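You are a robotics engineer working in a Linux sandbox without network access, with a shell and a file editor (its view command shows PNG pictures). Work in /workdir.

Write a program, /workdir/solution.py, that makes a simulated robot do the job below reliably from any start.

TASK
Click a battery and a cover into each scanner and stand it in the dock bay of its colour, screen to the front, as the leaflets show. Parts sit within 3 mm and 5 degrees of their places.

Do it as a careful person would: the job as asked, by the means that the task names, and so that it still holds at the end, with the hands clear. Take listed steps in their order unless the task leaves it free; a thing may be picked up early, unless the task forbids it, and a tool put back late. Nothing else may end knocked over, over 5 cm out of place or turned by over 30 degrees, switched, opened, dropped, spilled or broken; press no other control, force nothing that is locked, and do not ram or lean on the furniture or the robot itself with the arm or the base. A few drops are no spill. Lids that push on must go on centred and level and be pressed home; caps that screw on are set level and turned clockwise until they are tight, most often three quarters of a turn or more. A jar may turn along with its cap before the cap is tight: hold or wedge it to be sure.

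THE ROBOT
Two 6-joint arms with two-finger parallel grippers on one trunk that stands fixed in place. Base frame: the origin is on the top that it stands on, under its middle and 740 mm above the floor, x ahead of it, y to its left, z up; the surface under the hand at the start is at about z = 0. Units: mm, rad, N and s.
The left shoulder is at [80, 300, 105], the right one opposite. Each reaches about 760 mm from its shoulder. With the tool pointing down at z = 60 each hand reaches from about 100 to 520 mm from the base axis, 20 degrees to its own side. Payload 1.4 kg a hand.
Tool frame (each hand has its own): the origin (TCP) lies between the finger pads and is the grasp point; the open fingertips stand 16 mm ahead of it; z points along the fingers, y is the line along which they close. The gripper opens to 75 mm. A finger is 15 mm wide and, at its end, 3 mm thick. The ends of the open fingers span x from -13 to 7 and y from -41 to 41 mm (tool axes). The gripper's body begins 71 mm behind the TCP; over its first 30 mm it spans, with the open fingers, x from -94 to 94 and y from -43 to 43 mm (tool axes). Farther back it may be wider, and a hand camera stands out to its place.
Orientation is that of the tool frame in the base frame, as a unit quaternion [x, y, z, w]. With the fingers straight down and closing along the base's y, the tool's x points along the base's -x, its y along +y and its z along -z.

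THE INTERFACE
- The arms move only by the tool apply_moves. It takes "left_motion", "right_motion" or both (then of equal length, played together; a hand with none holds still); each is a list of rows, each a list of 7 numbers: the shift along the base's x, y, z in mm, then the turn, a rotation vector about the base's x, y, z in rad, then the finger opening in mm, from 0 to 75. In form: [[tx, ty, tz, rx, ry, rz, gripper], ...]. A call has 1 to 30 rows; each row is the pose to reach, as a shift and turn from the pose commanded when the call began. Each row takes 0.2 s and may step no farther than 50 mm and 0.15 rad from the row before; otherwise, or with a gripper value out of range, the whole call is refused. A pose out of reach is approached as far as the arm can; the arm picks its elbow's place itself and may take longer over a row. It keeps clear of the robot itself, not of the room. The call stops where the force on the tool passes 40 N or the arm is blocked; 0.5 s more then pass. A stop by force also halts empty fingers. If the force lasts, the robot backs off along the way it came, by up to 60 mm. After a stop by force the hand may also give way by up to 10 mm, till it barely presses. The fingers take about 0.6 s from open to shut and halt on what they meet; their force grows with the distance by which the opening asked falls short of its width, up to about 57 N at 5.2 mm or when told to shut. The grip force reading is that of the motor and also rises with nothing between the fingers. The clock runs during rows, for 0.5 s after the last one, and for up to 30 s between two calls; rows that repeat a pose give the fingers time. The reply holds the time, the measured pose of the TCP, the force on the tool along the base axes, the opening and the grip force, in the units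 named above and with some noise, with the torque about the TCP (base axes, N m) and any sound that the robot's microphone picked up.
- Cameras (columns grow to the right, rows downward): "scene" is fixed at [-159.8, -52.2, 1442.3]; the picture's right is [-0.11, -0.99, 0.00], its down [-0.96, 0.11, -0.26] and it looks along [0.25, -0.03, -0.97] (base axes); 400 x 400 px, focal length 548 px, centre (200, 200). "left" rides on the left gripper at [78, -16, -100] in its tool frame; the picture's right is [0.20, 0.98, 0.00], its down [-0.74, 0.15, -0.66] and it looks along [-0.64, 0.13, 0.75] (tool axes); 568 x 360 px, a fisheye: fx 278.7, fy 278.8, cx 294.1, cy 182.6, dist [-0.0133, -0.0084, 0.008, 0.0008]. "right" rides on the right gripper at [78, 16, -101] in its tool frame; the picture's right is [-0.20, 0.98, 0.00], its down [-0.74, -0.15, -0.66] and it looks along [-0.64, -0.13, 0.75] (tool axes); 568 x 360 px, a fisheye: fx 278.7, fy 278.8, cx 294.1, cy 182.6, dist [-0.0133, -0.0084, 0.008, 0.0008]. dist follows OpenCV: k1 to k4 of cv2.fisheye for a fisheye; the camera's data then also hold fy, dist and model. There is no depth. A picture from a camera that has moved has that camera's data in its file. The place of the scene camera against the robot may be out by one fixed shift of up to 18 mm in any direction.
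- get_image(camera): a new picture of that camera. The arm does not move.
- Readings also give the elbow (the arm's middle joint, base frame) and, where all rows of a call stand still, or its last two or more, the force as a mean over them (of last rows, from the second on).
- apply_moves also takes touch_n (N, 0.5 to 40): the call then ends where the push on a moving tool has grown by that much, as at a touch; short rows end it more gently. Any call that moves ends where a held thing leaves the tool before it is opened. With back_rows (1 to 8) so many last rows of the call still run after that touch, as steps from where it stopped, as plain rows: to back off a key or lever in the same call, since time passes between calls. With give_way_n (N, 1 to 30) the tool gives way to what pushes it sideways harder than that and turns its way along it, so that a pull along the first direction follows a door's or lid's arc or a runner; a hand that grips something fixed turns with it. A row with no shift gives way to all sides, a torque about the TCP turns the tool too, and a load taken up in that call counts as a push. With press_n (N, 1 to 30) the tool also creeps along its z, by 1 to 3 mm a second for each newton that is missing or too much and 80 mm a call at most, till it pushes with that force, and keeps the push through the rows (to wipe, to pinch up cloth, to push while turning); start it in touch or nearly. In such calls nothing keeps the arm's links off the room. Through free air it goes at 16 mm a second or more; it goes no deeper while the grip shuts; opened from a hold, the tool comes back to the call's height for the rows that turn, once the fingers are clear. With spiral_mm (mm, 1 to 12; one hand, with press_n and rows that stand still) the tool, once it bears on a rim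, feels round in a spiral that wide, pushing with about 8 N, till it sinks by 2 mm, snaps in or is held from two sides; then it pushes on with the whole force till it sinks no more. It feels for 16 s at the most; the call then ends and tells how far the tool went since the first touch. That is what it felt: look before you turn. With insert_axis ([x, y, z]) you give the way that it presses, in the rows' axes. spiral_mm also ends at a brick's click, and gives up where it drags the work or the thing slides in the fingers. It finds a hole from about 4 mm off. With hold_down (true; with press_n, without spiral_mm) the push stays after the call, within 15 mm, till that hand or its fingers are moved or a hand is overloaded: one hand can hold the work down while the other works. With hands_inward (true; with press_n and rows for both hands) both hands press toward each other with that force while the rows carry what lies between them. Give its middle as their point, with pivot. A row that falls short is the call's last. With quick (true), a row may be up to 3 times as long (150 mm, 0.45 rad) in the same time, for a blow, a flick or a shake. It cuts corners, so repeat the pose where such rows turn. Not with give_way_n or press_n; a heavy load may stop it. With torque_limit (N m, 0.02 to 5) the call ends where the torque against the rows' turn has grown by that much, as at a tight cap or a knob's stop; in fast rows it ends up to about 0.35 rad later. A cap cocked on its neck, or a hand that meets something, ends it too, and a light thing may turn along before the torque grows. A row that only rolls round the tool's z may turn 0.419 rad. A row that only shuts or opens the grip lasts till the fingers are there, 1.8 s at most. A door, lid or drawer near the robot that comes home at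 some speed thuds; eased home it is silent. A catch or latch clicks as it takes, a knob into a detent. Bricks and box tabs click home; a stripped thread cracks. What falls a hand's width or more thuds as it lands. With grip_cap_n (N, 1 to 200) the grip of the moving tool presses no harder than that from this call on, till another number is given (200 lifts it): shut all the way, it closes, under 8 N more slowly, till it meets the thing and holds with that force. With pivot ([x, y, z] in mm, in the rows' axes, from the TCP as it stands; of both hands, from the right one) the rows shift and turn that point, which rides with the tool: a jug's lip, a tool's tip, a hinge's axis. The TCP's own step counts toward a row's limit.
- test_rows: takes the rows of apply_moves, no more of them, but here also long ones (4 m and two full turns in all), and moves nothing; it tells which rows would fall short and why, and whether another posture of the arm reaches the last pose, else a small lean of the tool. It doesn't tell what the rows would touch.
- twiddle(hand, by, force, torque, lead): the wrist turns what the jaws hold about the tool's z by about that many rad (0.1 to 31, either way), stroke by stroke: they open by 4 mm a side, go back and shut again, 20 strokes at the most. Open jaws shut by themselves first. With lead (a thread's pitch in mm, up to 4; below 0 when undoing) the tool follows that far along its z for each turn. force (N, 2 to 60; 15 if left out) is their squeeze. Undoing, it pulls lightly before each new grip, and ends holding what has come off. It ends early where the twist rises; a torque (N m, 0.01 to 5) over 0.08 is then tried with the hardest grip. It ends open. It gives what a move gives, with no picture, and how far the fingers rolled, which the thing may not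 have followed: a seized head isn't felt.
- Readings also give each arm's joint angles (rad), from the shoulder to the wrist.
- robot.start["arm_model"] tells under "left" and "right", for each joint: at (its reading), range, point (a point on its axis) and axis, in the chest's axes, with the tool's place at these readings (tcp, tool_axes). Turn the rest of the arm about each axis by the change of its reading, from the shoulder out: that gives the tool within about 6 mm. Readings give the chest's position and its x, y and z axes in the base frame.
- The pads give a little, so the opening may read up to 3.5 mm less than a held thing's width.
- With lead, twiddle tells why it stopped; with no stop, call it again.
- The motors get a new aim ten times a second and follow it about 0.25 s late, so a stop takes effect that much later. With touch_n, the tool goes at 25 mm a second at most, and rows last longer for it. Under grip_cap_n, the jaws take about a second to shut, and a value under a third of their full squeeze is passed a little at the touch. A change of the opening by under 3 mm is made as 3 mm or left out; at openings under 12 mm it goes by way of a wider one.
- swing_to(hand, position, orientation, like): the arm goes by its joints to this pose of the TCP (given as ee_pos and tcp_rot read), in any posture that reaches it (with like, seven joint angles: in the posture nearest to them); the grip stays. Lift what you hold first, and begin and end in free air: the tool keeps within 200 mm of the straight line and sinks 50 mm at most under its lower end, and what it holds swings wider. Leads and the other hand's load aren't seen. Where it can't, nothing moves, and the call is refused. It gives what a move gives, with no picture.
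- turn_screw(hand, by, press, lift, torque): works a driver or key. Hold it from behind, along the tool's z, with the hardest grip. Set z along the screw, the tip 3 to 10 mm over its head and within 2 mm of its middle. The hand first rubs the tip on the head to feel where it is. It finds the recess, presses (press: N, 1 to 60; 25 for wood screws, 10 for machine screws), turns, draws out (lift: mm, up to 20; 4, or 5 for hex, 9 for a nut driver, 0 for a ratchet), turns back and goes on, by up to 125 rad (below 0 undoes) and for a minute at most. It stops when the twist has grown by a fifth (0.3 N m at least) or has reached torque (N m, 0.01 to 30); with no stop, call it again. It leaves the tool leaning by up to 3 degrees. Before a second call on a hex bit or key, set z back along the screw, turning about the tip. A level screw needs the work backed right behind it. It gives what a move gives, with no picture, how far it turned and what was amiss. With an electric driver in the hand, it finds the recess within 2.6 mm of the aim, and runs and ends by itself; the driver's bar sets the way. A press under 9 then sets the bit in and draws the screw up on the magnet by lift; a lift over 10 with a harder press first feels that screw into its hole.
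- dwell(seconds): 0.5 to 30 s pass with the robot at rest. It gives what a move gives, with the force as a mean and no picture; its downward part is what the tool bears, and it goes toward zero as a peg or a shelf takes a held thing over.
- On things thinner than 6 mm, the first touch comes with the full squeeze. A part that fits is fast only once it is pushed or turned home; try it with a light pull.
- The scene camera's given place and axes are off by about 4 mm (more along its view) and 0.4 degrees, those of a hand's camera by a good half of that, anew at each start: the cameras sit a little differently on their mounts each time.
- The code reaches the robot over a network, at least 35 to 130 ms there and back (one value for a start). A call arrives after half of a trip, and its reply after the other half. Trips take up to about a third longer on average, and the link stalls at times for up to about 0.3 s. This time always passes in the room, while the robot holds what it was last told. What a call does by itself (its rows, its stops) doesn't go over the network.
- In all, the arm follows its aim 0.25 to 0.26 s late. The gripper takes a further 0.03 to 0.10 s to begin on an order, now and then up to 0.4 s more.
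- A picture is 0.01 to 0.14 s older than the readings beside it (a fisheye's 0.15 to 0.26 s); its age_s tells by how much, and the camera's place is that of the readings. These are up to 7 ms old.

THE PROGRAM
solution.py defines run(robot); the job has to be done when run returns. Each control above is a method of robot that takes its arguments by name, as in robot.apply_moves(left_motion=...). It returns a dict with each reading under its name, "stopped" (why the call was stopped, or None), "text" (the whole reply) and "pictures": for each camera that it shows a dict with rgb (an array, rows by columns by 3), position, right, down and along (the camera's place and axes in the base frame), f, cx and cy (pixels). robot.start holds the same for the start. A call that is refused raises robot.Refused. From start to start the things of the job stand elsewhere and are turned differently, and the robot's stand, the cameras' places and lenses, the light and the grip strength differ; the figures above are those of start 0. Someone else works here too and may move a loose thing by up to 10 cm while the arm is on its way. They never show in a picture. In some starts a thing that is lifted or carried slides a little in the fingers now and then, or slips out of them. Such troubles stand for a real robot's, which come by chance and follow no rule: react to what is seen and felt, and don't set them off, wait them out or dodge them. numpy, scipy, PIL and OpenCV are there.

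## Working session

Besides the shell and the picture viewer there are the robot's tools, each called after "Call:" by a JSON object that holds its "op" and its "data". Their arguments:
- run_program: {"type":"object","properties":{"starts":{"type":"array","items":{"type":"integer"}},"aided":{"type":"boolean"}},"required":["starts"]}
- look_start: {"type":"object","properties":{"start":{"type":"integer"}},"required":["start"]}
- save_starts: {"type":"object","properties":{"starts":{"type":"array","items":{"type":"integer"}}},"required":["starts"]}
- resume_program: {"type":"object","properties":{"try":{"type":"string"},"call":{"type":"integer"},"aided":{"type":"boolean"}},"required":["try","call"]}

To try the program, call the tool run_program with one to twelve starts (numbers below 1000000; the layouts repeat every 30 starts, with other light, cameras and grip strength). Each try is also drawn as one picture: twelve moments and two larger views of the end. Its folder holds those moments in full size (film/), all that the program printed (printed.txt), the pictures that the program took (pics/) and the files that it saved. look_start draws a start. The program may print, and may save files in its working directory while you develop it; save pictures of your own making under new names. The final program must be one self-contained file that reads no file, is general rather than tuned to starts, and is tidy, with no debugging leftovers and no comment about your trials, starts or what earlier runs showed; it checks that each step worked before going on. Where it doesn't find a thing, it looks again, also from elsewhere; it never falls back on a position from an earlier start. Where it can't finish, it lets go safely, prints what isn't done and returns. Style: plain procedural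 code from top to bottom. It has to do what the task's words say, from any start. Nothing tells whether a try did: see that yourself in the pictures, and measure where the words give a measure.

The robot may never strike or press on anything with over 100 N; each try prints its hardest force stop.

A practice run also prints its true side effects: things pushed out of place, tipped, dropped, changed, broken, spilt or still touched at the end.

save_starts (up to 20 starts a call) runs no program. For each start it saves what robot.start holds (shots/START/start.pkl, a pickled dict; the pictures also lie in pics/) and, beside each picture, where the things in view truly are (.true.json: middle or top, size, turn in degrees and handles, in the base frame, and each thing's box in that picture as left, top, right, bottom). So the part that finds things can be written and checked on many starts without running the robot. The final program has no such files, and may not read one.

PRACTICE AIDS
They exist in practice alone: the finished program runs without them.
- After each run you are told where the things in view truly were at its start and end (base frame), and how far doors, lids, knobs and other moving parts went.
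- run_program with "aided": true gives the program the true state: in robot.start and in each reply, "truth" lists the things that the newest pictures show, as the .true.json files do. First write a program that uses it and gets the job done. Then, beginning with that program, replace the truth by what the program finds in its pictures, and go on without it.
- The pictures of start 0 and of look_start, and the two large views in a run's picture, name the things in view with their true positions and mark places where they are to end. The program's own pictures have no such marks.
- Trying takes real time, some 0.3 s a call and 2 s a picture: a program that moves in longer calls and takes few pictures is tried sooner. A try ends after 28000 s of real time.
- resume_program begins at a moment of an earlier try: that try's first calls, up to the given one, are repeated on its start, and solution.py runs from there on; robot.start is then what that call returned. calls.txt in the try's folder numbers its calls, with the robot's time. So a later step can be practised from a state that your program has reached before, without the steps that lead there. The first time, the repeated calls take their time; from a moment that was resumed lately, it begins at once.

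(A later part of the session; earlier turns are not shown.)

```bash
cd /workdir
cat > kin.py <<'EOF'
import numpy as np, pickle
from scipy.spatial.transform import Rotation as Rot
def rv(v): return Rot.from_rotvec(v).as_matrix()
class Arm:
    def __init__(s, m, chest=(0,0,105.)):
        idx=[0,1,3,4,5,6]
        s.at=np.array(m['at'])[idx]; s.rng=np.array(m['range'])[idx]
        s.pt=np.array(m['point'])[idx]+chest; s.ax=np.array(m['axis'])[idx]
        s.ax/=np.linalg.norm(s.ax,axis=1)[:,None]
        s.tcp=np.array(m['tcp'])+chest; s.R=Rot.from_matrix(np.array(m['tool_axes']).T).as_matrix()
    def fk(s,q,full=False):
        R=np.eye(3); t=np.zeros(3); P=[];A=[]
        for i in range(6):
            P.append(R@s.pt[i]+t); A.append(R@s.ax[i])
            Ri=rv(s.ax[i]*(q[i]-s.at[i]))
            t=t+R@(s.pt[i]-Ri@s.pt[i]); R=R@Ri
        p=R@s.tcp+t; Rt=R@s.R
        if full: return p,Rt,np.array(P),np.array(A)
        return p,Rt
    def ik(s,p,R,q0=None,it=60,clip=True):
        q=(s.at if q0 is None else q0).copy()
        for k in range(it):
            pp,RR,P,A=s.fk(q,True)
            e=np.r_[p-pp,150*Rot.from_matrix(R@RR.T).as_rotvec()]
            if np.abs(e).max()<0.05: break
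            J=np.vstack([np.cross(A,pp-P).T,150*A.T])
            dq=np.linalg.solve(J.T@J+30*np.eye(6),J.T@e)
            dq*=min(1,0.4/np.abs(dq).max())
            q=q+dq
            if clip: q=np.clip(q,s.rng[:,0],s.rng[:,1])
        return q,np.linalg.norm(e)
def load(i=0):
    d=pickle.load(open(f'/workdir/shots/{i}/start.pkl','rb'))
    return {h:Arm(d['arm_model'][h]) for h in ['left','right']}
DOWN=np.diag([-1.,1,-1])
EOF
python3 -c "
from kin import *
np.set_printoptions(precision=2,suppress=True,linewidth=150)
A=load()['right']
print(np.linalg.norm(A.pt[2]-A.pt[1]),np.linalg.norm(A.pt[3]-A.pt[2]))
# tool tilted inward (toward -x) by t at dock
for dy in [0,100,200,300,400]:
  for t in [0,15,30,45]:
    for z in [150,200]:
      R=rv([0,np.radians(t),0])@DOWN
      q,e=A.ik(np.array([430,-300+dy,z]),R,clip=False)
      print(dy,t,z,R[:,2],np.degrees(q).round(0),round(e,1))
print(np.degrees(A.rng))
"
```

```text
264.007234749353 252.22541505566008
0 0 150 [ 0.  0. -1.] [ 0. 35. 53. 92. 90.  0.] 0.0
0 0 200 [ 0.  0. -1.] [  0.  50.  14. 116.  90.   0.] 0.8
0 15 150 [-0.26  0.   -0.97] [  0.  53.  28. 114.  90.   0.] 11.5
0 15 200 [-0.26  0.   -0.97] [  0.  48.  28. 118.  90.   0.] 37.4
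0 30 150 [-0.5   0.   -0.87] [  0.  58.  28. 123.  90.   0.] 42.4
0 30 200 [-0.5   0.   -0.87] [  0.  54.  28. 127.  90.   0.] 64.8
0 45 150 [-0.71  0.   -0.71] [  0.  64.  28. 132.  90.   0.] 65.4
0 45 200 [-0.71  0.   -0.71] [  0.  60.  28. 137.  90.   0.] 83.4
100 0 150 [ 0.  0. -1.] [14. 39. 46. 95. 90. 14.] 0.1
100 0 200 [ 0.  0. -1.] [ 14.  44.  28. 108.  90.  14.] 11.2
100 15 150 [-0.26  0.   -0.97] [ 12.  53.  28. 113.  87.  12.] 20.0
100 15 200 [-0.26  0.   -0.97] [ 12.  49.  28. 117.  87.  12.] 45.5
100 30 150 [-0.5   0.   -0.87] [ 11.  59.  28. 122.  84.  10.] 50.8
100 30 200 [-0.5   0.   -0.87] [ 11.  54.  28. 126.  84.  10.] 72.8
100 45 150 [-0.71  0.   -0.71] [ 11.  65.  28. 131.  82.   8.] 73.8
100 45 200 [-0.71  0.   -0.71] [ 11.  60.  28. 136.  82.   8.] 91.5
200 0 150 [ 0.  0. -1.] [ 26.  65.  -3. 117.  90.  26.] 8.0
200 0 200 [ 0.  0. -1.] [ 26.  46.  28. 106.  90.  26.] 35.6
200 15 150 [-0.26  0.   -0.97] [ 24.  55.  28. 110.  84.  23.] 44.5
200 15 200 [-0.26  0.   -0.97] [ 24.  50.  28. 114.  84.  23.] 68.9
200 30 150 [-0.5   0.   -0.87] [ 22.  60.  28. 119.  79.  20.] 74.7
200 30 200 [-0.5   0.   -0.87] [ 22.  55.  28. 123.  79.  20.] 95.9
200 45 150 [-0.71  0.   -0.71] [ 21.  65.  28. 129.  75.  16.] 97.8
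200 45 200 [-0.71  0.   -0.71] [ 21.  61.  28. 133.  75.  16.] 114.9
300 0 150 [ 0.  0. -1.] [ 36.  68.  -4. 114.  90.  36.] 46.2
300 0 200 [ 0.  0. -1.] [36. 43. 35. 95. 89. 37.] 62.7
300 15 150 [-0.26  0.   -0.97] [ 33.  54.  31. 104.  81.  33.] 79.5
300 15 200 [-0.26  0.   -0.97] [ 33.  52.  28. 110.  81.  33.] 105.1
300 30 150 [-0.5   0.   -0.87] [ 31.  61.  28. 115.  74.  29.] 111.4
300 30 200 [-0.5   0.   -0.87] [ 31.  57.  28. 119.  74.  29.] 131.5
300 45 150 [-0.71  0.   -0.71] [ 30.  66.  28. 125.  68.  23.] 134.5
300 45 200 [-0.71  0.   -0.71] [ 30.  62.  28. 129.  68.  23.] 150.9
400 0 150 [ 0.  0. -1.] [ 44.  70.  -2. 108.  90.  44.] 96.7
400 0 200 [ 0.  0. -1.] [ 44.  67.  -7. 110.  89.  45.] 104.9
400 15 150 [-0.26  0.   -0.97] [40. 51. 36. 84. 78. 46.] 92.0
400 15 200 [-0.26  0.   -0.97] [ 41.  52.  31. 102.  79.  42.] 146.8
400 30 150 [-0.5   0.   -0.87] [ 39.  62.  29. 109.  71.  37.] 157.1
400 30 200 [-0.5   0.   -0.87] [ 39.  58.  28. 114.  71.  37.] 176.7
400 45 150 [-0.71  0.   -0.71] [ 37.  66.  28. 119.  63.  31.] 180.8
400 45 200 [-0.71  0.   -0.71] [ 37.  63.  28. 123.  63.  31.] 196.5
[[-148.  173.]
 [ -88.  118.]
 [   2.  175.]
 [ -88.   88.]
 [   2.  178.]
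 [-118.  118.]]
```

```bash
cd /workdir; cat > base_x.py <<'EOF'
import numpy as np, pickle, time, cv2
from scipy.spatial.transform import Rotation as Rot
np.set_printoptions(precision=2,suppress=True,linewidth=170)
def rv(v): return Rot.from_rotvec(v).as_matrix()
def lg(R): return Rot.from_matrix(R).as_rotvec()
DOWN=np.diag([-1.,1,-1])
S={}
LOG=[]
def init(robot):
    S['robot']=robot; S['r']=robot.start
    S['grip']={h:75. for h in ('left','right')}
def pose(h):
    r=S['r']; return np.array(r[h+'_ee_pos'],float),Rot.from_quat(r[h+'_tcp_rot']).as_matrix()
def shift(h,d,w=(0,0,0),g=None,v=40,hold=1,**kw):
    d=np.array(d,float); w=np.array(w,float)
    if g is not None: S['grip'][h]=g
    n=int(max(1,np.ceil(np.linalg.norm(d)/v),np.ceil(np.linalg.norm(w)/0.14)))
    n=min(n,30-hold)
    rows=[list(map(float,np.r_[d*k/n,w*k/n,S['grip'][h]])) for k in list(range(1,n+1))+[n]*hold]
    r=S['robot'].apply_moves(**{h+'_motion':rows},**kw); S['r']=r
    if r['stopped']: print('STOP',r['stopped'])
    return r
def goto(h,p,R,it=2,**kw):
    for k in range(it):
        p0,R0=pose(h)
        shift(h,np.array(p)-p0,lg(R@R0.T),**kw)
        p1,R1=pose(h)
        print(h,'goto',np.array(p),'err',p1-p,np.degrees(lg(R1@R.T)),'F',S['r'][h+'_contact_force'])
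def snap(cam,tag=''):
    r=S['robot'].get_image(camera=cam)
    LOG.append((tag,cam,r)); return r
def save():
    pickle.dump(LOG,open('log.pkl','wb'))
def ori(yaw=0,tilt=0,side=0):
    return rv([0,0,np.radians(yaw)])@rv([0,-np.radians(tilt),0])@rv([np.radians(side),0,0])@DOWN
EOF
cat > x1.py <<'EOF'
def run(robot):
    init(robot)
    t=time.time()
    r=shift('left',[-60,0,20]); print(r.keys(), r['pictures'].keys(), time.time()-t); print(r['text'])
    r=snap('left','a'); print(r.keys(), r['pictures'].keys(), time.time()-t); print(r['text'])
    goto('left',[330,200,200],ori(0,50)); snap('left','leafA')
    goto('left',[350,150,230],ori(0,40)); snap('left','leafA')
    goto('right',[330,-300,200],ori(0,50)); snap('right','leafB')
    goto('right',[370,-340,240],ori(0,40)); snap('right','leafB')
    snap('scene')
    goto('left',[250,160,120],ori(0,0)); snap('left','bat')
    goto('left',[215,153,50],ori(0,0)); snap('left','bat')
    goto('left',[256,23,120],ori(0,0)); snap('left','sc')
    goto('left',[270,23,60],ori(0,0)); snap('left','sc')
    goto('left',[270,23,60],ori(-90,0)); snap('left','sc')
    snap('scene')
    goto('left',[270,200,150],ori(0,0))
    goto('right',[330,-357,120],ori(0,0)); snap('right','cov')
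    goto('right',[330,-357,50],ori(0,0)); snap('right','cov')
    goto('right',[330,-200,120],ori(0,10)); snap('right','dock')
    goto('right',[420,-170,100],ori(0,10)); snap('right','dock')
    goto('right',[440,-170,100],ori(0,0)); snap('right','dock')
    snap('scene')
    print(time.time()-t)
    save()
EOF
cat base_x.py x1.py > solution.py
```

```text
(no output)
```

Call:
{"op": "run_program", "data": {"starts": [0], "aided": true}}

```text
start 0: the program ran to its end; ended at 46 s after 49 calls; force stops 0; side effects: none; picture: runs/004_start0/film.png
truly, at the start (base frame, mm): parcel scanner middle [257.0, -79.0, 14.0], turned -89.0 degrees; parcel scanner middle [211.0, -255.0, 14.0], turned -82.0 degrees; parcel scanner middle [256.0, 23.0, 14.0], turned -99.0 degrees; parcel scanner middle [224.0, -169.0, 14.0], turned -89.0 degrees; scanner battery middle [79.0, 77.0, 9.0], turned -90.0 degrees; battery cover middle [192.0, -338.0, 7.0], turned -87.0 degrees; scanner battery middle [153.0, 222.0, 9.0], turned -93.0 degrees; battery cover middle [297.0, -530.0, 7.0], turned -85.0 degrees; scanner battery middle [354.0, 119.0, 9.0], turned -63.0 degrees; battery cover middle [326.0, -357.0, 7.0], turned -58.0 degrees; scanner battery middle [200.0, 153.0, 9.0], turned -98.0 degrees; battery cover middle [334.0, -452.0, 7.0], turned -86.0 degrees; leaflet middle [551.0, -339.0, 133.0], turned -91.0 degrees; leaflet middle [552.0, 151.0, 133.0], turned -87.0 degrees; trial parcel middle [753.0, 356.0, 88.0], turned 97.0 degrees; trial parcel middle [755.0, 358.0, 120.0], turned 81.0 degrees
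truly, at the end (base frame, mm): parcel scanner middle [257.0, -79.0, 14.0], turned -89.0 degrees; parcel scanner middle [211.0, -255.0, 14.0], turned -82.0 degrees; parcel scanner middle [256.0, 23.0, 14.0], turned -99.0 degrees; parcel scanner middle [224.0, -169.0, 14.0], turned -89.0 degrees; scanner battery middle [79.0, 77.0, 9.0], turned -90.0 degrees; battery cover middle [192.0, -338.0, 7.0], turned -87.0 degrees; scanner battery middle [153.0, 222.0, 9.0], turned -93.0 degrees; battery cover middle [297.0, -530.0, 7.0], turned -85.0 degrees; scanner battery middle [354.0, 119.0, 9.0], turned -63.0 degrees; battery cover middle [326.0, -357.0, 7.0], turned -58.0 degrees; scanner battery middle [200.0, 153.0, 9.0], turned -98.0 degrees; battery cover middle [334.0, -452.0, 7.0], turned -86.0 degrees; leaflet middle [551.0, -339.0, 133.0], turned -91.0 degrees; leaflet middle [552.0, 151.0, 133.0], turned -87.0 degrees; leaflet middle [826.0, -112.0, 133.0], turned 90.0 degrees; trial parcel middle [745.0, -452.0, 23.0], turned 83.0 degrees
 [330 200 200] err [0.8 0.4 0.1] [ 0.27 -0.31  0.51] F [1.5, -0.7, 1.4]
left goto [350 150 230] err [ 3.5  1.5 -1.2] [-0.02 -2.31  0.72] F [-1.6, 1.4, -3.4]
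left goto [350 150 230] err [-1.8 -0.4  0.9] [-0.18  0.01 -0.19] F [-1.5, 2.3, -2.9]
right goto [ 330 -300  200] err [-2.7 -0.7  1.6] [-0.16  0.46 -0.2 ] F [0.0, 1.6, 1.7]
right goto [ 330 -300  200] err [-0.2 -0.1  1.2] [ 0.21 -0.16  0.1 ] F [0.1, 1.1, 1.4]
right goto [ 370 -340  240] err [ 4.9  1.3 -0.9] [-0.35 -1.47 -0.37] F [-2.9, 0.4, -2.6]
right goto [ 370 -340  240] err [-1.6  0.5 -2.2] [ 0.25  0.48 -0.03] F [-1.8, 0.7, -3.5]
left goto [250 160 120] err [ 5.8 -2.9  5.3] [-0.11 -0.69 -0.92] F [-1.5, -0.4, 0.2]
left goto [250 160 120] err [-4.4  1.8 -4.2] [ 0.8   1.72 -0.46] F [-0.3, -1.3, 1.0]
left goto [215 153  50] err [ 0.1  2.9 -2. ] [0.23 1.03 0.92] F [1.9, -0.6, 0.1]
left goto [215 153  50] err [-0.4 -1.8 -1.3] [-0.34  0.23  0.34] F [2.0, -0.6, -1.0]
left goto [256  23 120] err [-1.3 -2.9  3.2] [-2.06 -1.49 -0.34] F [-1.6, 3.4, -1.2]
left goto [256  23 120] err [-1.7 -0.1  0.2] [0.57 0.23 0.  ] F [-2.3, 2.8, -2.2]
left goto [270  23  60] err [-2.1  1.7  5.8] [0.46 0.23 0.46] F [-1.0, 0.0, 0.7]
left goto [270  23  60] err [ 2.2 -3.1  2.2] [-0.46 -0.69  0.23] F [0.2, -1.6, 1.2]
left goto [270  23  60] err [  1.6   3.4 -12.9] [0.89 0.24 1.3 ] F [2.7, -2.6, -0.2]
left goto [270  23  60] err [-0.2  1.8 -5.8] [ 0.81  0.16 -0.49] F [1.8, 0.0, -1.6]
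left goto [270 200 150] err [ 6.8 -5.9  9.4] [ 0.92 -1.37 -2.06] F [1.4, -1.2, 0.6]
left goto [270 200 150] err [-4.3  4.1  1.8] [1.26 0.8  0.  ] F [2.3, -2.4, 1.2]
right goto [ 330 -357  120] err [-2.   2.9 -1.9] [1.03 0.   0.23] F [-2.1, 0.7, -0.5]
right goto [ 330 -357  120] err [-1.4 -0.7  0.5] [-0.11  0.23  0.34] F [-3.1, 0.6, -0.8]
right goto [ 330 -357   50] err [ 3.1 -1.4  5.8] [-0.11  0.57  0.23] F [1.6, -0.4, 2.6]
right goto [ 330 -357   50] err [ 1.3 -1.  -2.7] [-0.11  0.34  0.23] F [1.8, -0.6, 1.4]
right goto [ 330 -200  120] err [ -1.1  -0.6 -12. ] [0.34 0.82 0.03] F [0.2, 0.3, -1.7]
right goto [ 330 -200  120] err [-0.1 -1.6 -0.9] [-0.65  0.13 -0.52] F [0.8, -0.6, -1.6]
right goto [ 420 -170  100] err [-1.2  1.9 10.8] [ 0.36 -2.06 -0.2 ] F [-3.3, -0.9, -1.6]
right goto [ 420 -170  100] err [0.9 1.2 2. ] [-0.08 -0.1  -0.35] F [-4.6, -0.5, -2.1]
right goto [ 440 -170  100] err [ 0.2 -0.3  1.8] [ 0.   -0.57  0.  ] F [-5.6, -1.6, -1.3]
right goto [ 440 -170  100] err [-0.8 -0.6  0.3] [-0.23  0.34  0.23] F [-5.8, -2.6, -2.6]
26.957897901535034
```

```bash
cd /workdir; ls runs/004_start0 runs/004_start0/pics | head -70; head -45 runs/004_start0/printed.txt | cut -c1-400; head -5 runs/004_start0/calls.txt | cut -c1-300
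```

```text
runs/004_start0:
calls.txt
film
film.png
log.pkl
pics
printed.txt
solution.py

runs/004_start0/pics:
000_left.json
000_left.png
000_right.json
000_right.png
000_scene.json
000_scene.png
002_left.json
002_left.png
005_left.json
005_left.png
009_left.json
009_left.png
012_right.json
012_right.png
016_right.json
016_right.png
017_scene.json
017_scene.png
020_left.json
020_left.png
024_left.json
024_left.png
027_left.json
027_left.png
031_left.json
031_left.png
034_left.json
034_left.png
035_scene.json
035_scene.png
041_right.json
041_right.png
044_right.json
044_right.png
048_right.json
048_right.png
051_right.json
051_right.png
055_right.json
055_right.png
056_scene.json
056_scene.png
dict_keys(['stopped', 'text', 't', 'left_ee_pos', 'left_tcp_rot', 'left_contact_force', 'left_moment', 'left_finger_gap', 'left_finger_force', 'left_joint angles', 'left_elbow', 'right_ee_pos', 'right_tcp_rot', 'right_contact_force', 'right_moment', 'right_finger_gap', 'right_finger_force', 'right_joint angles', 'right_elbow', "left joints allow a turn about the tool's z of", 'chest position', 'ch
t: 1.2
left_ee_pos: [339.2, 294.2, 134.3]
left_tcp_rot: [-0.001, 1.0, -0.006, -0.001]
left_contact_force: [2.3, 0.5, 1.4]
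left_moment: [0.04, -0.02, -0.01]
left_finger_gap: 74.9
left_finger_force: 0.1
left_joint angles: [0.01, 0.197, 0.0, 1.573, 1.375, 1.559, 0.012]
left_elbow: [132.2, 298.9, 364.1]
right_ee_pos: [398.8, -295.5, 121.8]
right_tcp_rot: [-0.008, 1.0, 0.004, -0.009]
right_contact_force: [0.0, -0.6, 0.1]
right_moment: [-0.03, -0.01, -0.02]
right_finger_gap: 74.9
right_finger_force: 0.0
right_joint angles: [0.009, 0.452, 0.0, 1.283, 1.422, 1.562, -0.007]
right_elbow: [195.1, -299.1, 342.0]
left joints allow a turn about the tool's z of: [2.094, -2.094]
chest position: [-0.0, -0.0, 105.1]
chest axes: [[1.0, 0.0, 0.0], [0.0, 1.0, 0.0], [0.0, 0.0, 1.0]]
dict_keys(['stopped', 'text', 'taken', 'truth', 'pictures']) dict_keys(['left']) 1.1715819835662842
taken
left goto [330 200 200] err [-4.4  0.7 -0.3] [ 0.03  1.95 -0.87] F [2.0, 0.1, 2.1]
left goto [330 200 200] err [0.8 0.4 0.1] [ 0.27 -0.31  0.51] F [1.5, -0.7, 1.4]
left goto [350 150 230] err [ 3.5  1.5 -1.2] [-0.02 -2.31  0.72] F [-1.6, 1.4, -3.4]
left goto [350 150 230] err [-1.8 -0.4  0.9] [-0.18  0.01 -0.19] F [-1.5, 2.3, -2.9]
right goto [ 330 -300  200] err [-2.7 -0.7  1.6] [-0.16  0.46 -0.2 ] F [0.0, 1.6, 1.7]
right goto [ 330 -300  200] err [-0.2 -0.1  1.2] [ 0.21 -0.16  0.1 ] F [0.1, 1.1, 1.4]
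right goto [ 370 -340  240] err [ 4.9  1.3 -0.9] [-0.35 -1.47 -0.37] F [-2.9, 0.4, -2.6]
right goto [ 370 -340  240] err [-1.6  0.5 -2.2] [ 0.25  0.48 -0.03] F [-1.8, 0.7, -3.5]
left goto [250 160 120] err [ 5.8 -2.9  5.3] [-0.11 -0.69 -0.92] F [-1.5, -0.4, 0.2]
left goto [250 160 120] err [-4.4  1.8 -4.2] [ 0.8   1.72 -0.46] F [-0.3, -1.3, 1.0]
left goto [215 153  50] err [ 0.1  2.9 -2. ] [0.23 1.03 0.92] F [1.9, -0.6, 0.1]
left goto [215 153  50] err [-0.4 -1.8 -1.3] [-0.34  0.23  0.34] F [2.0, -0.6, -1.0]
left goto [256  23 120] err [-1.3 -2.9  3.2] [-2.06 -1.49 -0.34] F [-1.6, 3.4, -1.2]
left goto [256  23 120] err [-1.7 -0.1  0.2] [0.57 0.23 0.  ] F [-2.3, 2.8, -2.2]
left goto [270  23  60] err [-2.1  1.7  5.8] [0.46 0.23 0.46] F [-1.0, 0.0, 0.7]
left goto [270  23  60] err [ 2.2 -3.1  2.2] [-0.46 -0.69  0.23] F [0.2, -1.6, 1.2]
left goto [270  23  60] err [  1.6   3.4 -12.9] [0.89 0.24 1.3 ] F [2.7, -2.6, -0.2]
left goto [270  23  60] err [-0.2  1.8 -5.8] [ 0.81  0.16 -0.49] F [1.8, 0.0, -1.6]
left goto [270 200 150] err [ 6.8 -5.9  9.4] [ 0.92 -1.37 -2.06] F [1.4, -1.2, 0.6]
left goto [270 200 150] err [-4.3  4.1  1.8] [1.26 0.8  0.  ] F [2.3, -2.4, 1.2]
right goto [ 330 -357  120] err [-2.   2.9 -1.9] [1.03 0.   0.23] F [-2.1, 0.7, -0.5]
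right goto [ 330 -357  120] err [-1.4 -0.7  0.5] [-0.11  0.23  0.34] F [-3.1, 0.6, -0.8]
1 1.2 s apply_moves
2 1.3 s get_image
3 3.5 s apply_moves
4 4.6 s apply_moves
5 4.8 s get_image
```

View /workdir/runs/004_start0/film.png

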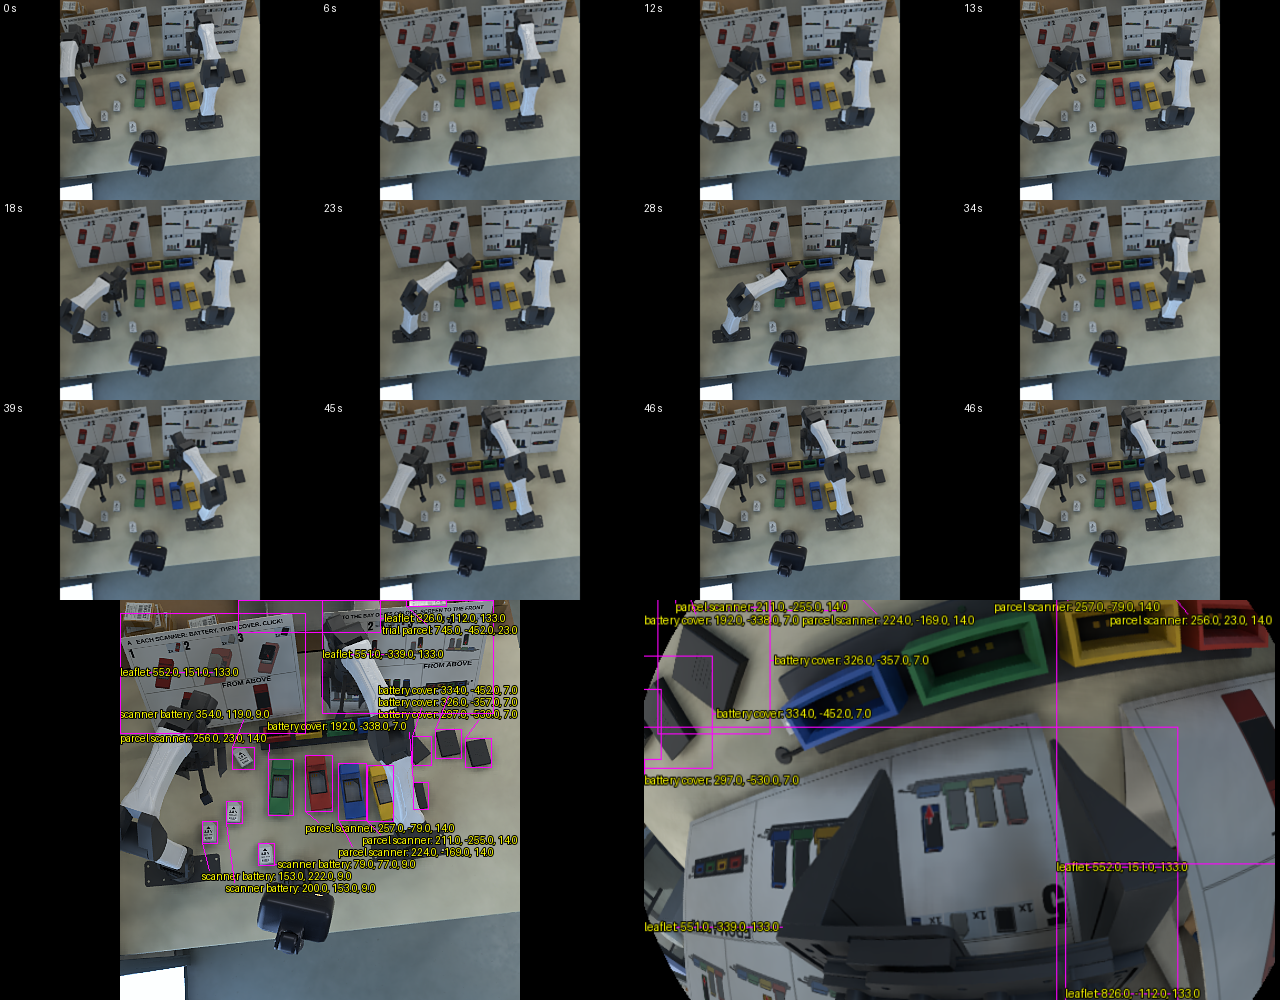

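```bash
cd /workdir; cat > mont.py <<'EOF'
import sys, cv2, numpy as np
def mont(ims,out,cols=2,scale=1.0,rot=True,labels=None,gain=1.0):
    L=[]
    for k,im in enumerate(ims):
        if rot and im.shape[1]==568: im=im[::-1,::-1]
        im=np.clip(im.astype(float)*gain,0,255).astype(np.uint8)
        im=cv2.resize(im,None,fx=scale,fy=scale,interpolation=cv2.INTER_CUBIC)
        if labels: cv2.putText(im,str(labels[k]),(4,14),cv2.FONT_HERSHEY_SIMPLEX,0.5,(0,255,255),1)
        L.append(im)
    H=max(i.shape[0] for i in L); W=max(i.shape[1] for i in L)
    L=[cv2.copyMakeBorder(i,0,H-i.shape[0],0,W-i.shape[1],0) for i in L]
    while len(L)%cols: L.append(L[0]*0)
    cv2.imwrite(out,np.vstack([np.hstack(L[r:r+cols]) for r in range(0,len(L),cols)]))
if __name__=='__main__':
    out,cols,scale,d=sys.argv[1],int(sys.argv[2]),float(sys.argv[3]),sys.argv[4]
    mont([cv2.imread(f'{d}/{n}.png') for n in sys.argv[5:]],out,cols,scale,labels=sys.argv[5:],gain=1.25)
EOF
python3 mont.py tmp/a.png 2 1.5 runs/004_start0/pics 005_left 009_left 012_right 016_right; python3 mont.py tmp/b.png 2 1.4 runs/004_start0/pics 020_left 024_left 027_left 031_left 034_left 041_right; python3 mont.py tmp/c.png 2 1.4 runs/004_start0/pics  044_right 048_right 051_right 055_right
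```

```text
(no output)
```

View /workdir/tmp/a.png

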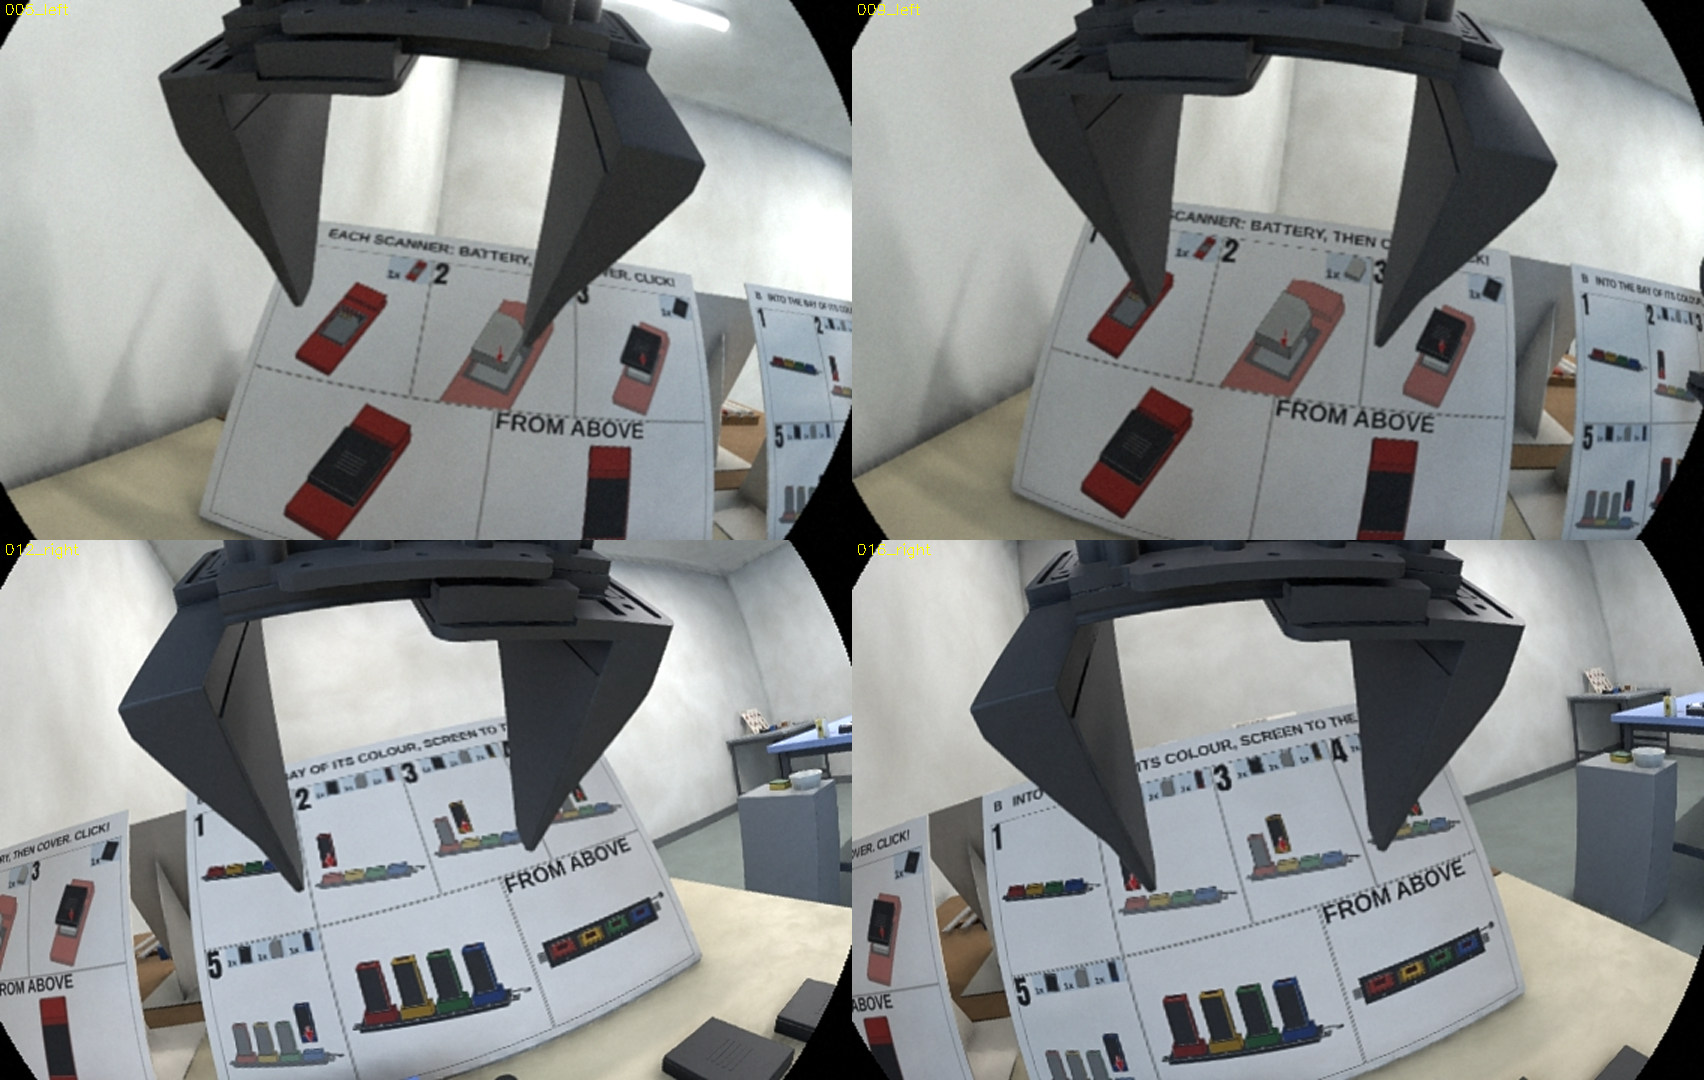

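View /workdir/tmp/b.png

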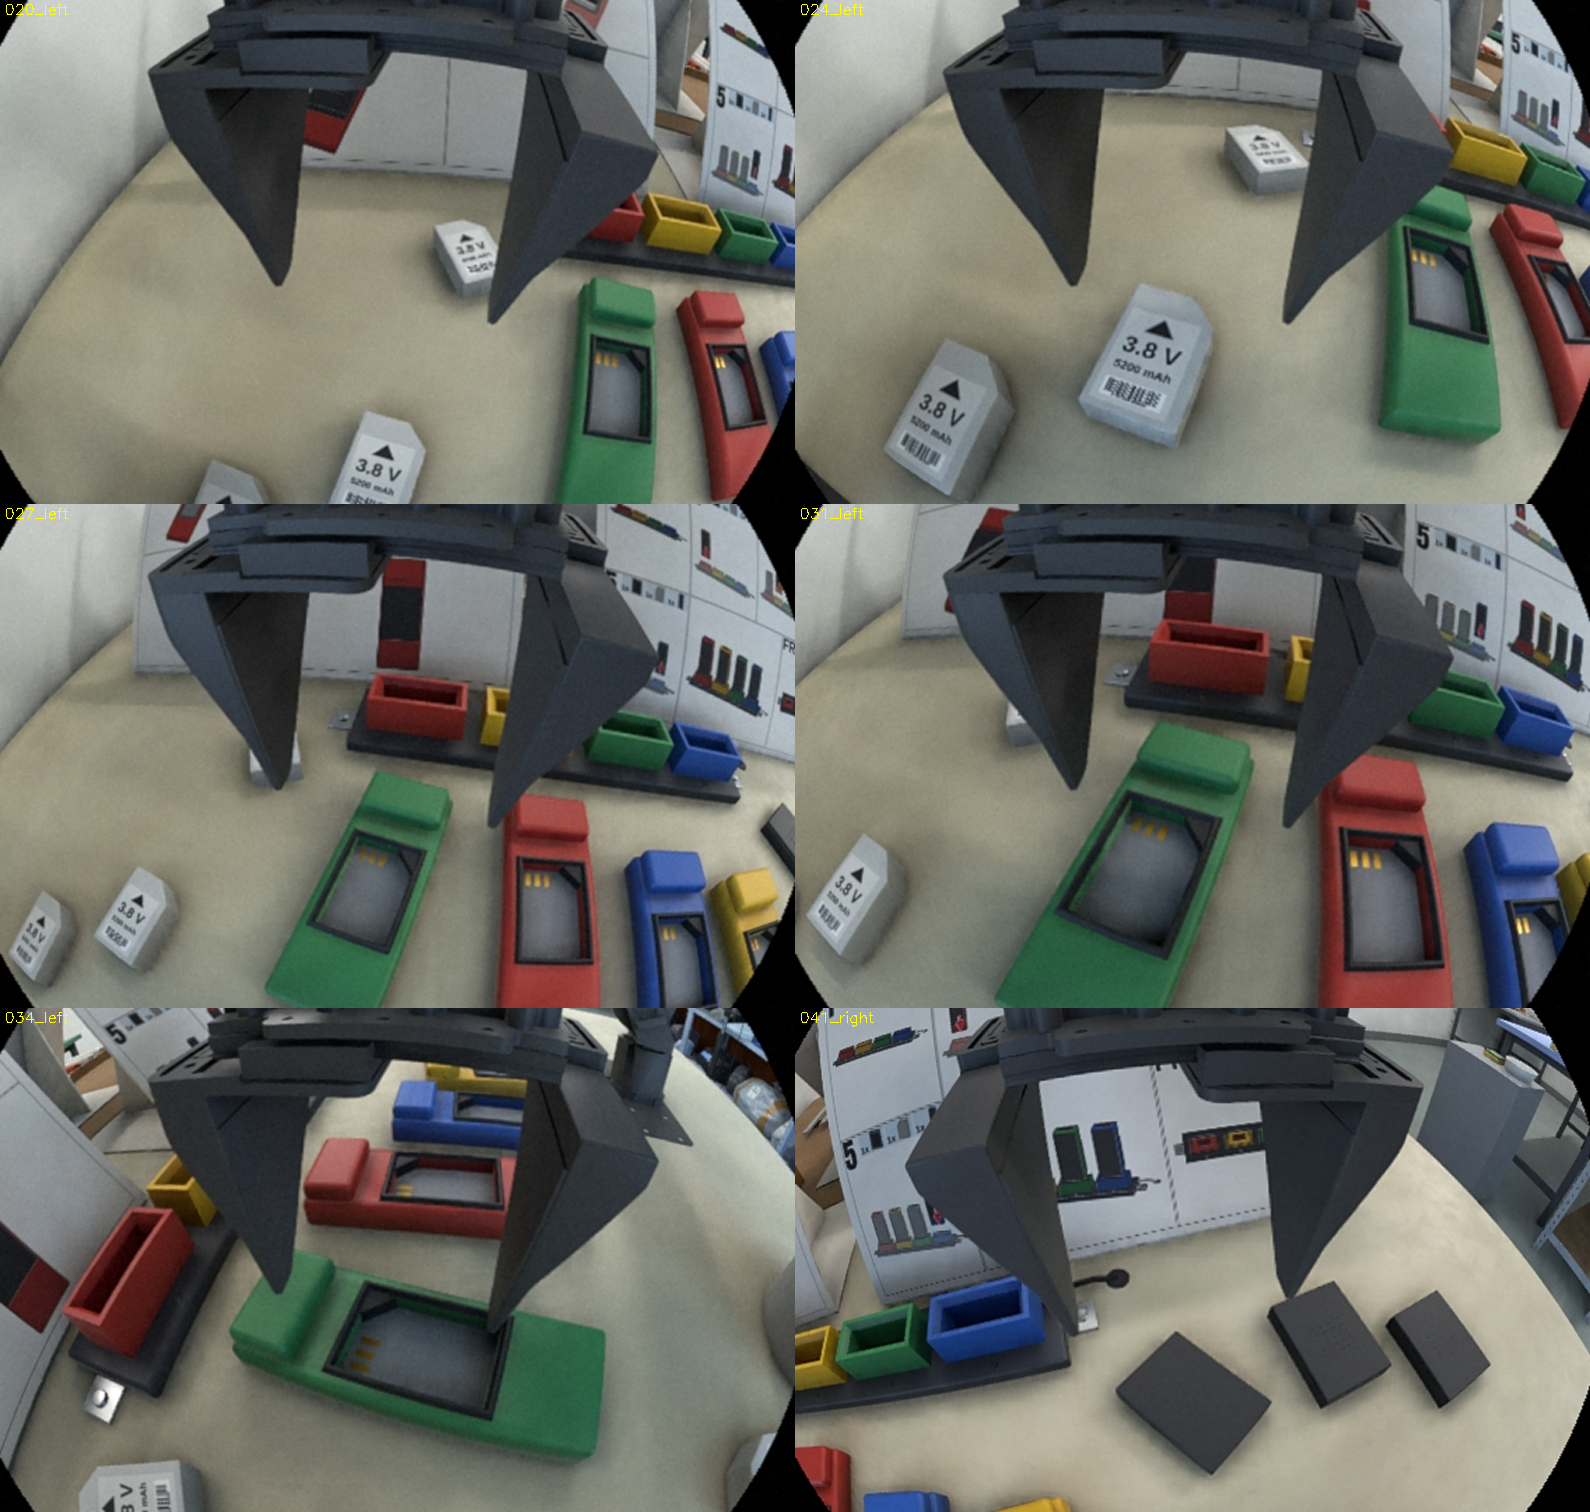

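View /workdir/tmp/c.png

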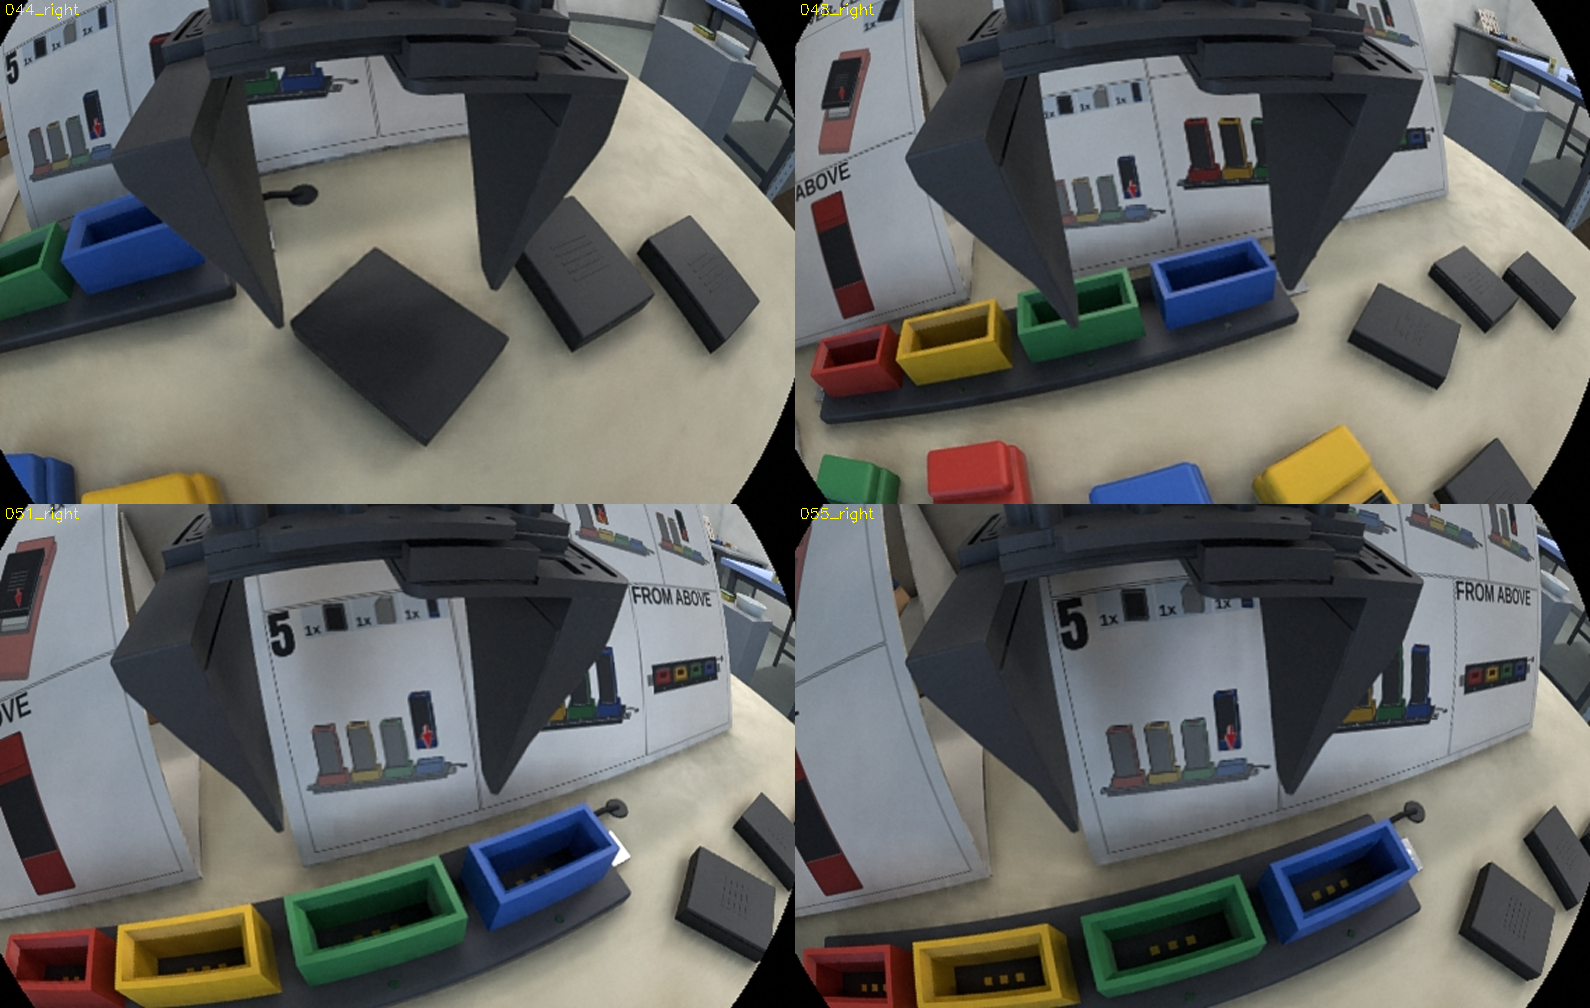

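```bash
cd /workdir; python3 -c "
import cv2, numpy as np
d='runs/004_start0/pics/'
def crop(n,x,y,w,h,s):
    im=cv2.imread(d+n+'.png')[::-1,::-1][y:y+h,x:x+w]
    im=(255*(im/255.)**0.7).astype(np.uint8)
    return cv2.resize(im,None,fx=s,fy=s,interpolation=cv2.INTER_CUBIC)
a=crop('034_left',150,160,300,180,3)
b=crop('031_left',140,150,300,180,3)
c=crop('024_left',50,170,300,180,3)
e=crop('055_right',150,180,300,180,3)
cv2.imwrite('tmp/a.png',np.vstack([np.hstack([a,b]),np.hstack([c,e])]))
"
```

```text
(no output)
```

View /workdir/tmp/a.png

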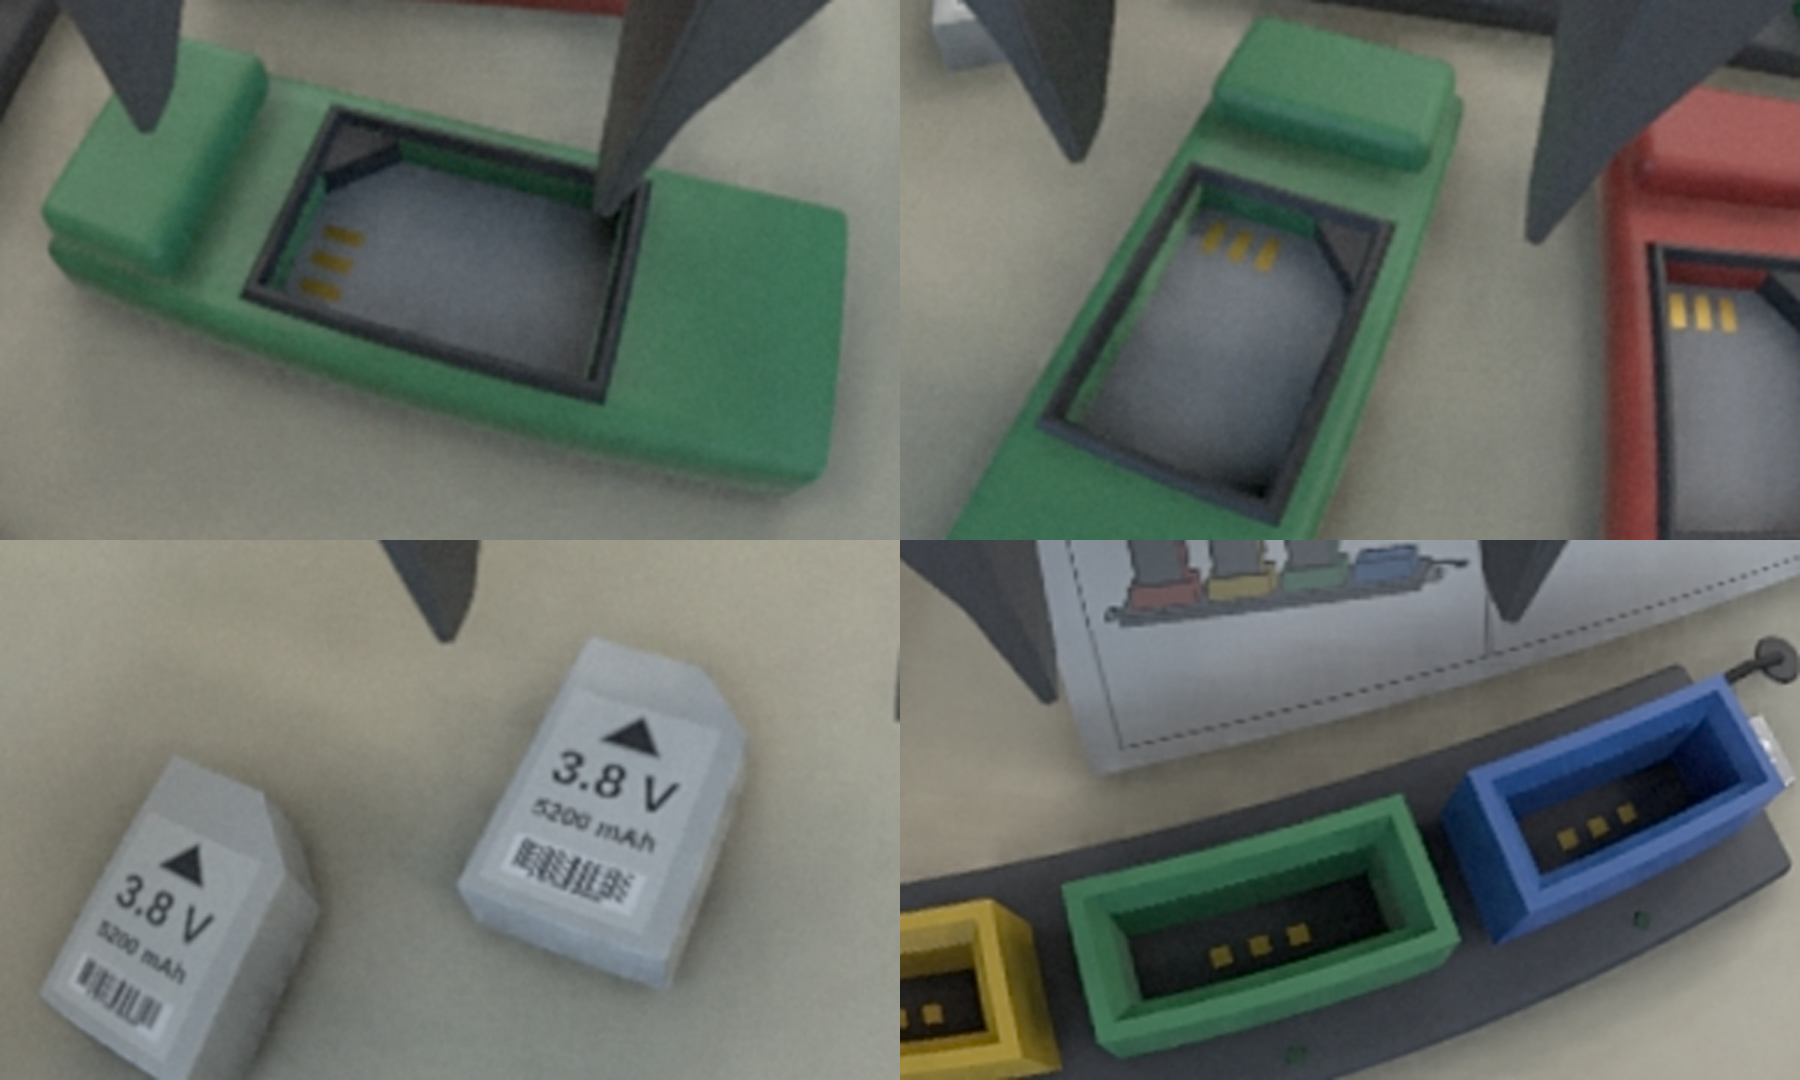

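```bash
cd /workdir
cat > x2.py <<'EOF'
def look(h,tag):
    shift(h,[0,0,0],hold=0)
    rd={k:v for k,v in S['r'].items() if k not in('pictures','text')}
    r=robot_().get_image(camera=h)
    LOG.append((tag,h,r['pictures'][h],rd))
def robot_(): return S['robot']
def run(robot):
    init(robot)
    T=robot.start['truth']
    sc=sorted([t for t in T if t['name']=='parcel scanner'],key=lambda t:-t['centre'][1])
    LOG.append(('start',None,None,{k:v for k,v in robot.start.items() if k!='pictures'}))
    rng=np.random.default_rng(1)
    for h,sg in (('left',1),('right',-1)):
        goto(h,[300,sg*280,170],ori(0,20),it=1)
        for g in (75,50,25,0,75):
            shift(h,[0,0,0],g=g,hold=3); look(h,'fing')
        cand=[s for s in sc if sg*s['centre'][1]>-90]
        for k in range(26):
            s=cand[k%len(cand)]; c=np.array(s['centre'])
            yaw=rng.uniform(-100,40)*sg; tilt=rng.uniform(0,35); side=rng.uniform(-15,15)
            R=ori(yaw,tilt,side)
            z=rng.uniform(70,130)
            cam=np.array([78,-16*sg,-100.]); d=R@(np.array([rng.uniform(15,45),0,16])-cam); d/=np.linalg.norm(d)
            camz=z+(R@cam)[2]
            if camz<100: z+=100-camz; camz=100
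            pc=c-d*(camz-20)/-d[2]; pc[2]=camz
            p=pc-R@cam
            p[0]=np.clip(p[0],200,390)
            goto(h,p,R,it=1); look(h,'rnd')
        c=np.array(cand[0 if sg>0 else -1]['centre'])
        goto(h,[c[0]+20,c[1],70],ori(0,0),it=2); look(h,'step')
        for ax in range(3):
            for dd in (1,1,1,1,1,1,-1,-1,-1,-1,-1,-1):
                d=np.zeros(3); d[ax]=dd*1.5
                p0,R0=pose(h); shift(h,d); p1,R1=pose(h)
                print('step',h,d,p1-p0,np.degrees(lg(R1@R0.T)))
                if ax==1: look(h,'step')
        goto(h,[300,sg*300,170],ori(0,20),it=1)
    save()
EOF
cat base_x.py x2.py > solution.py
```

```text
(no output)
```

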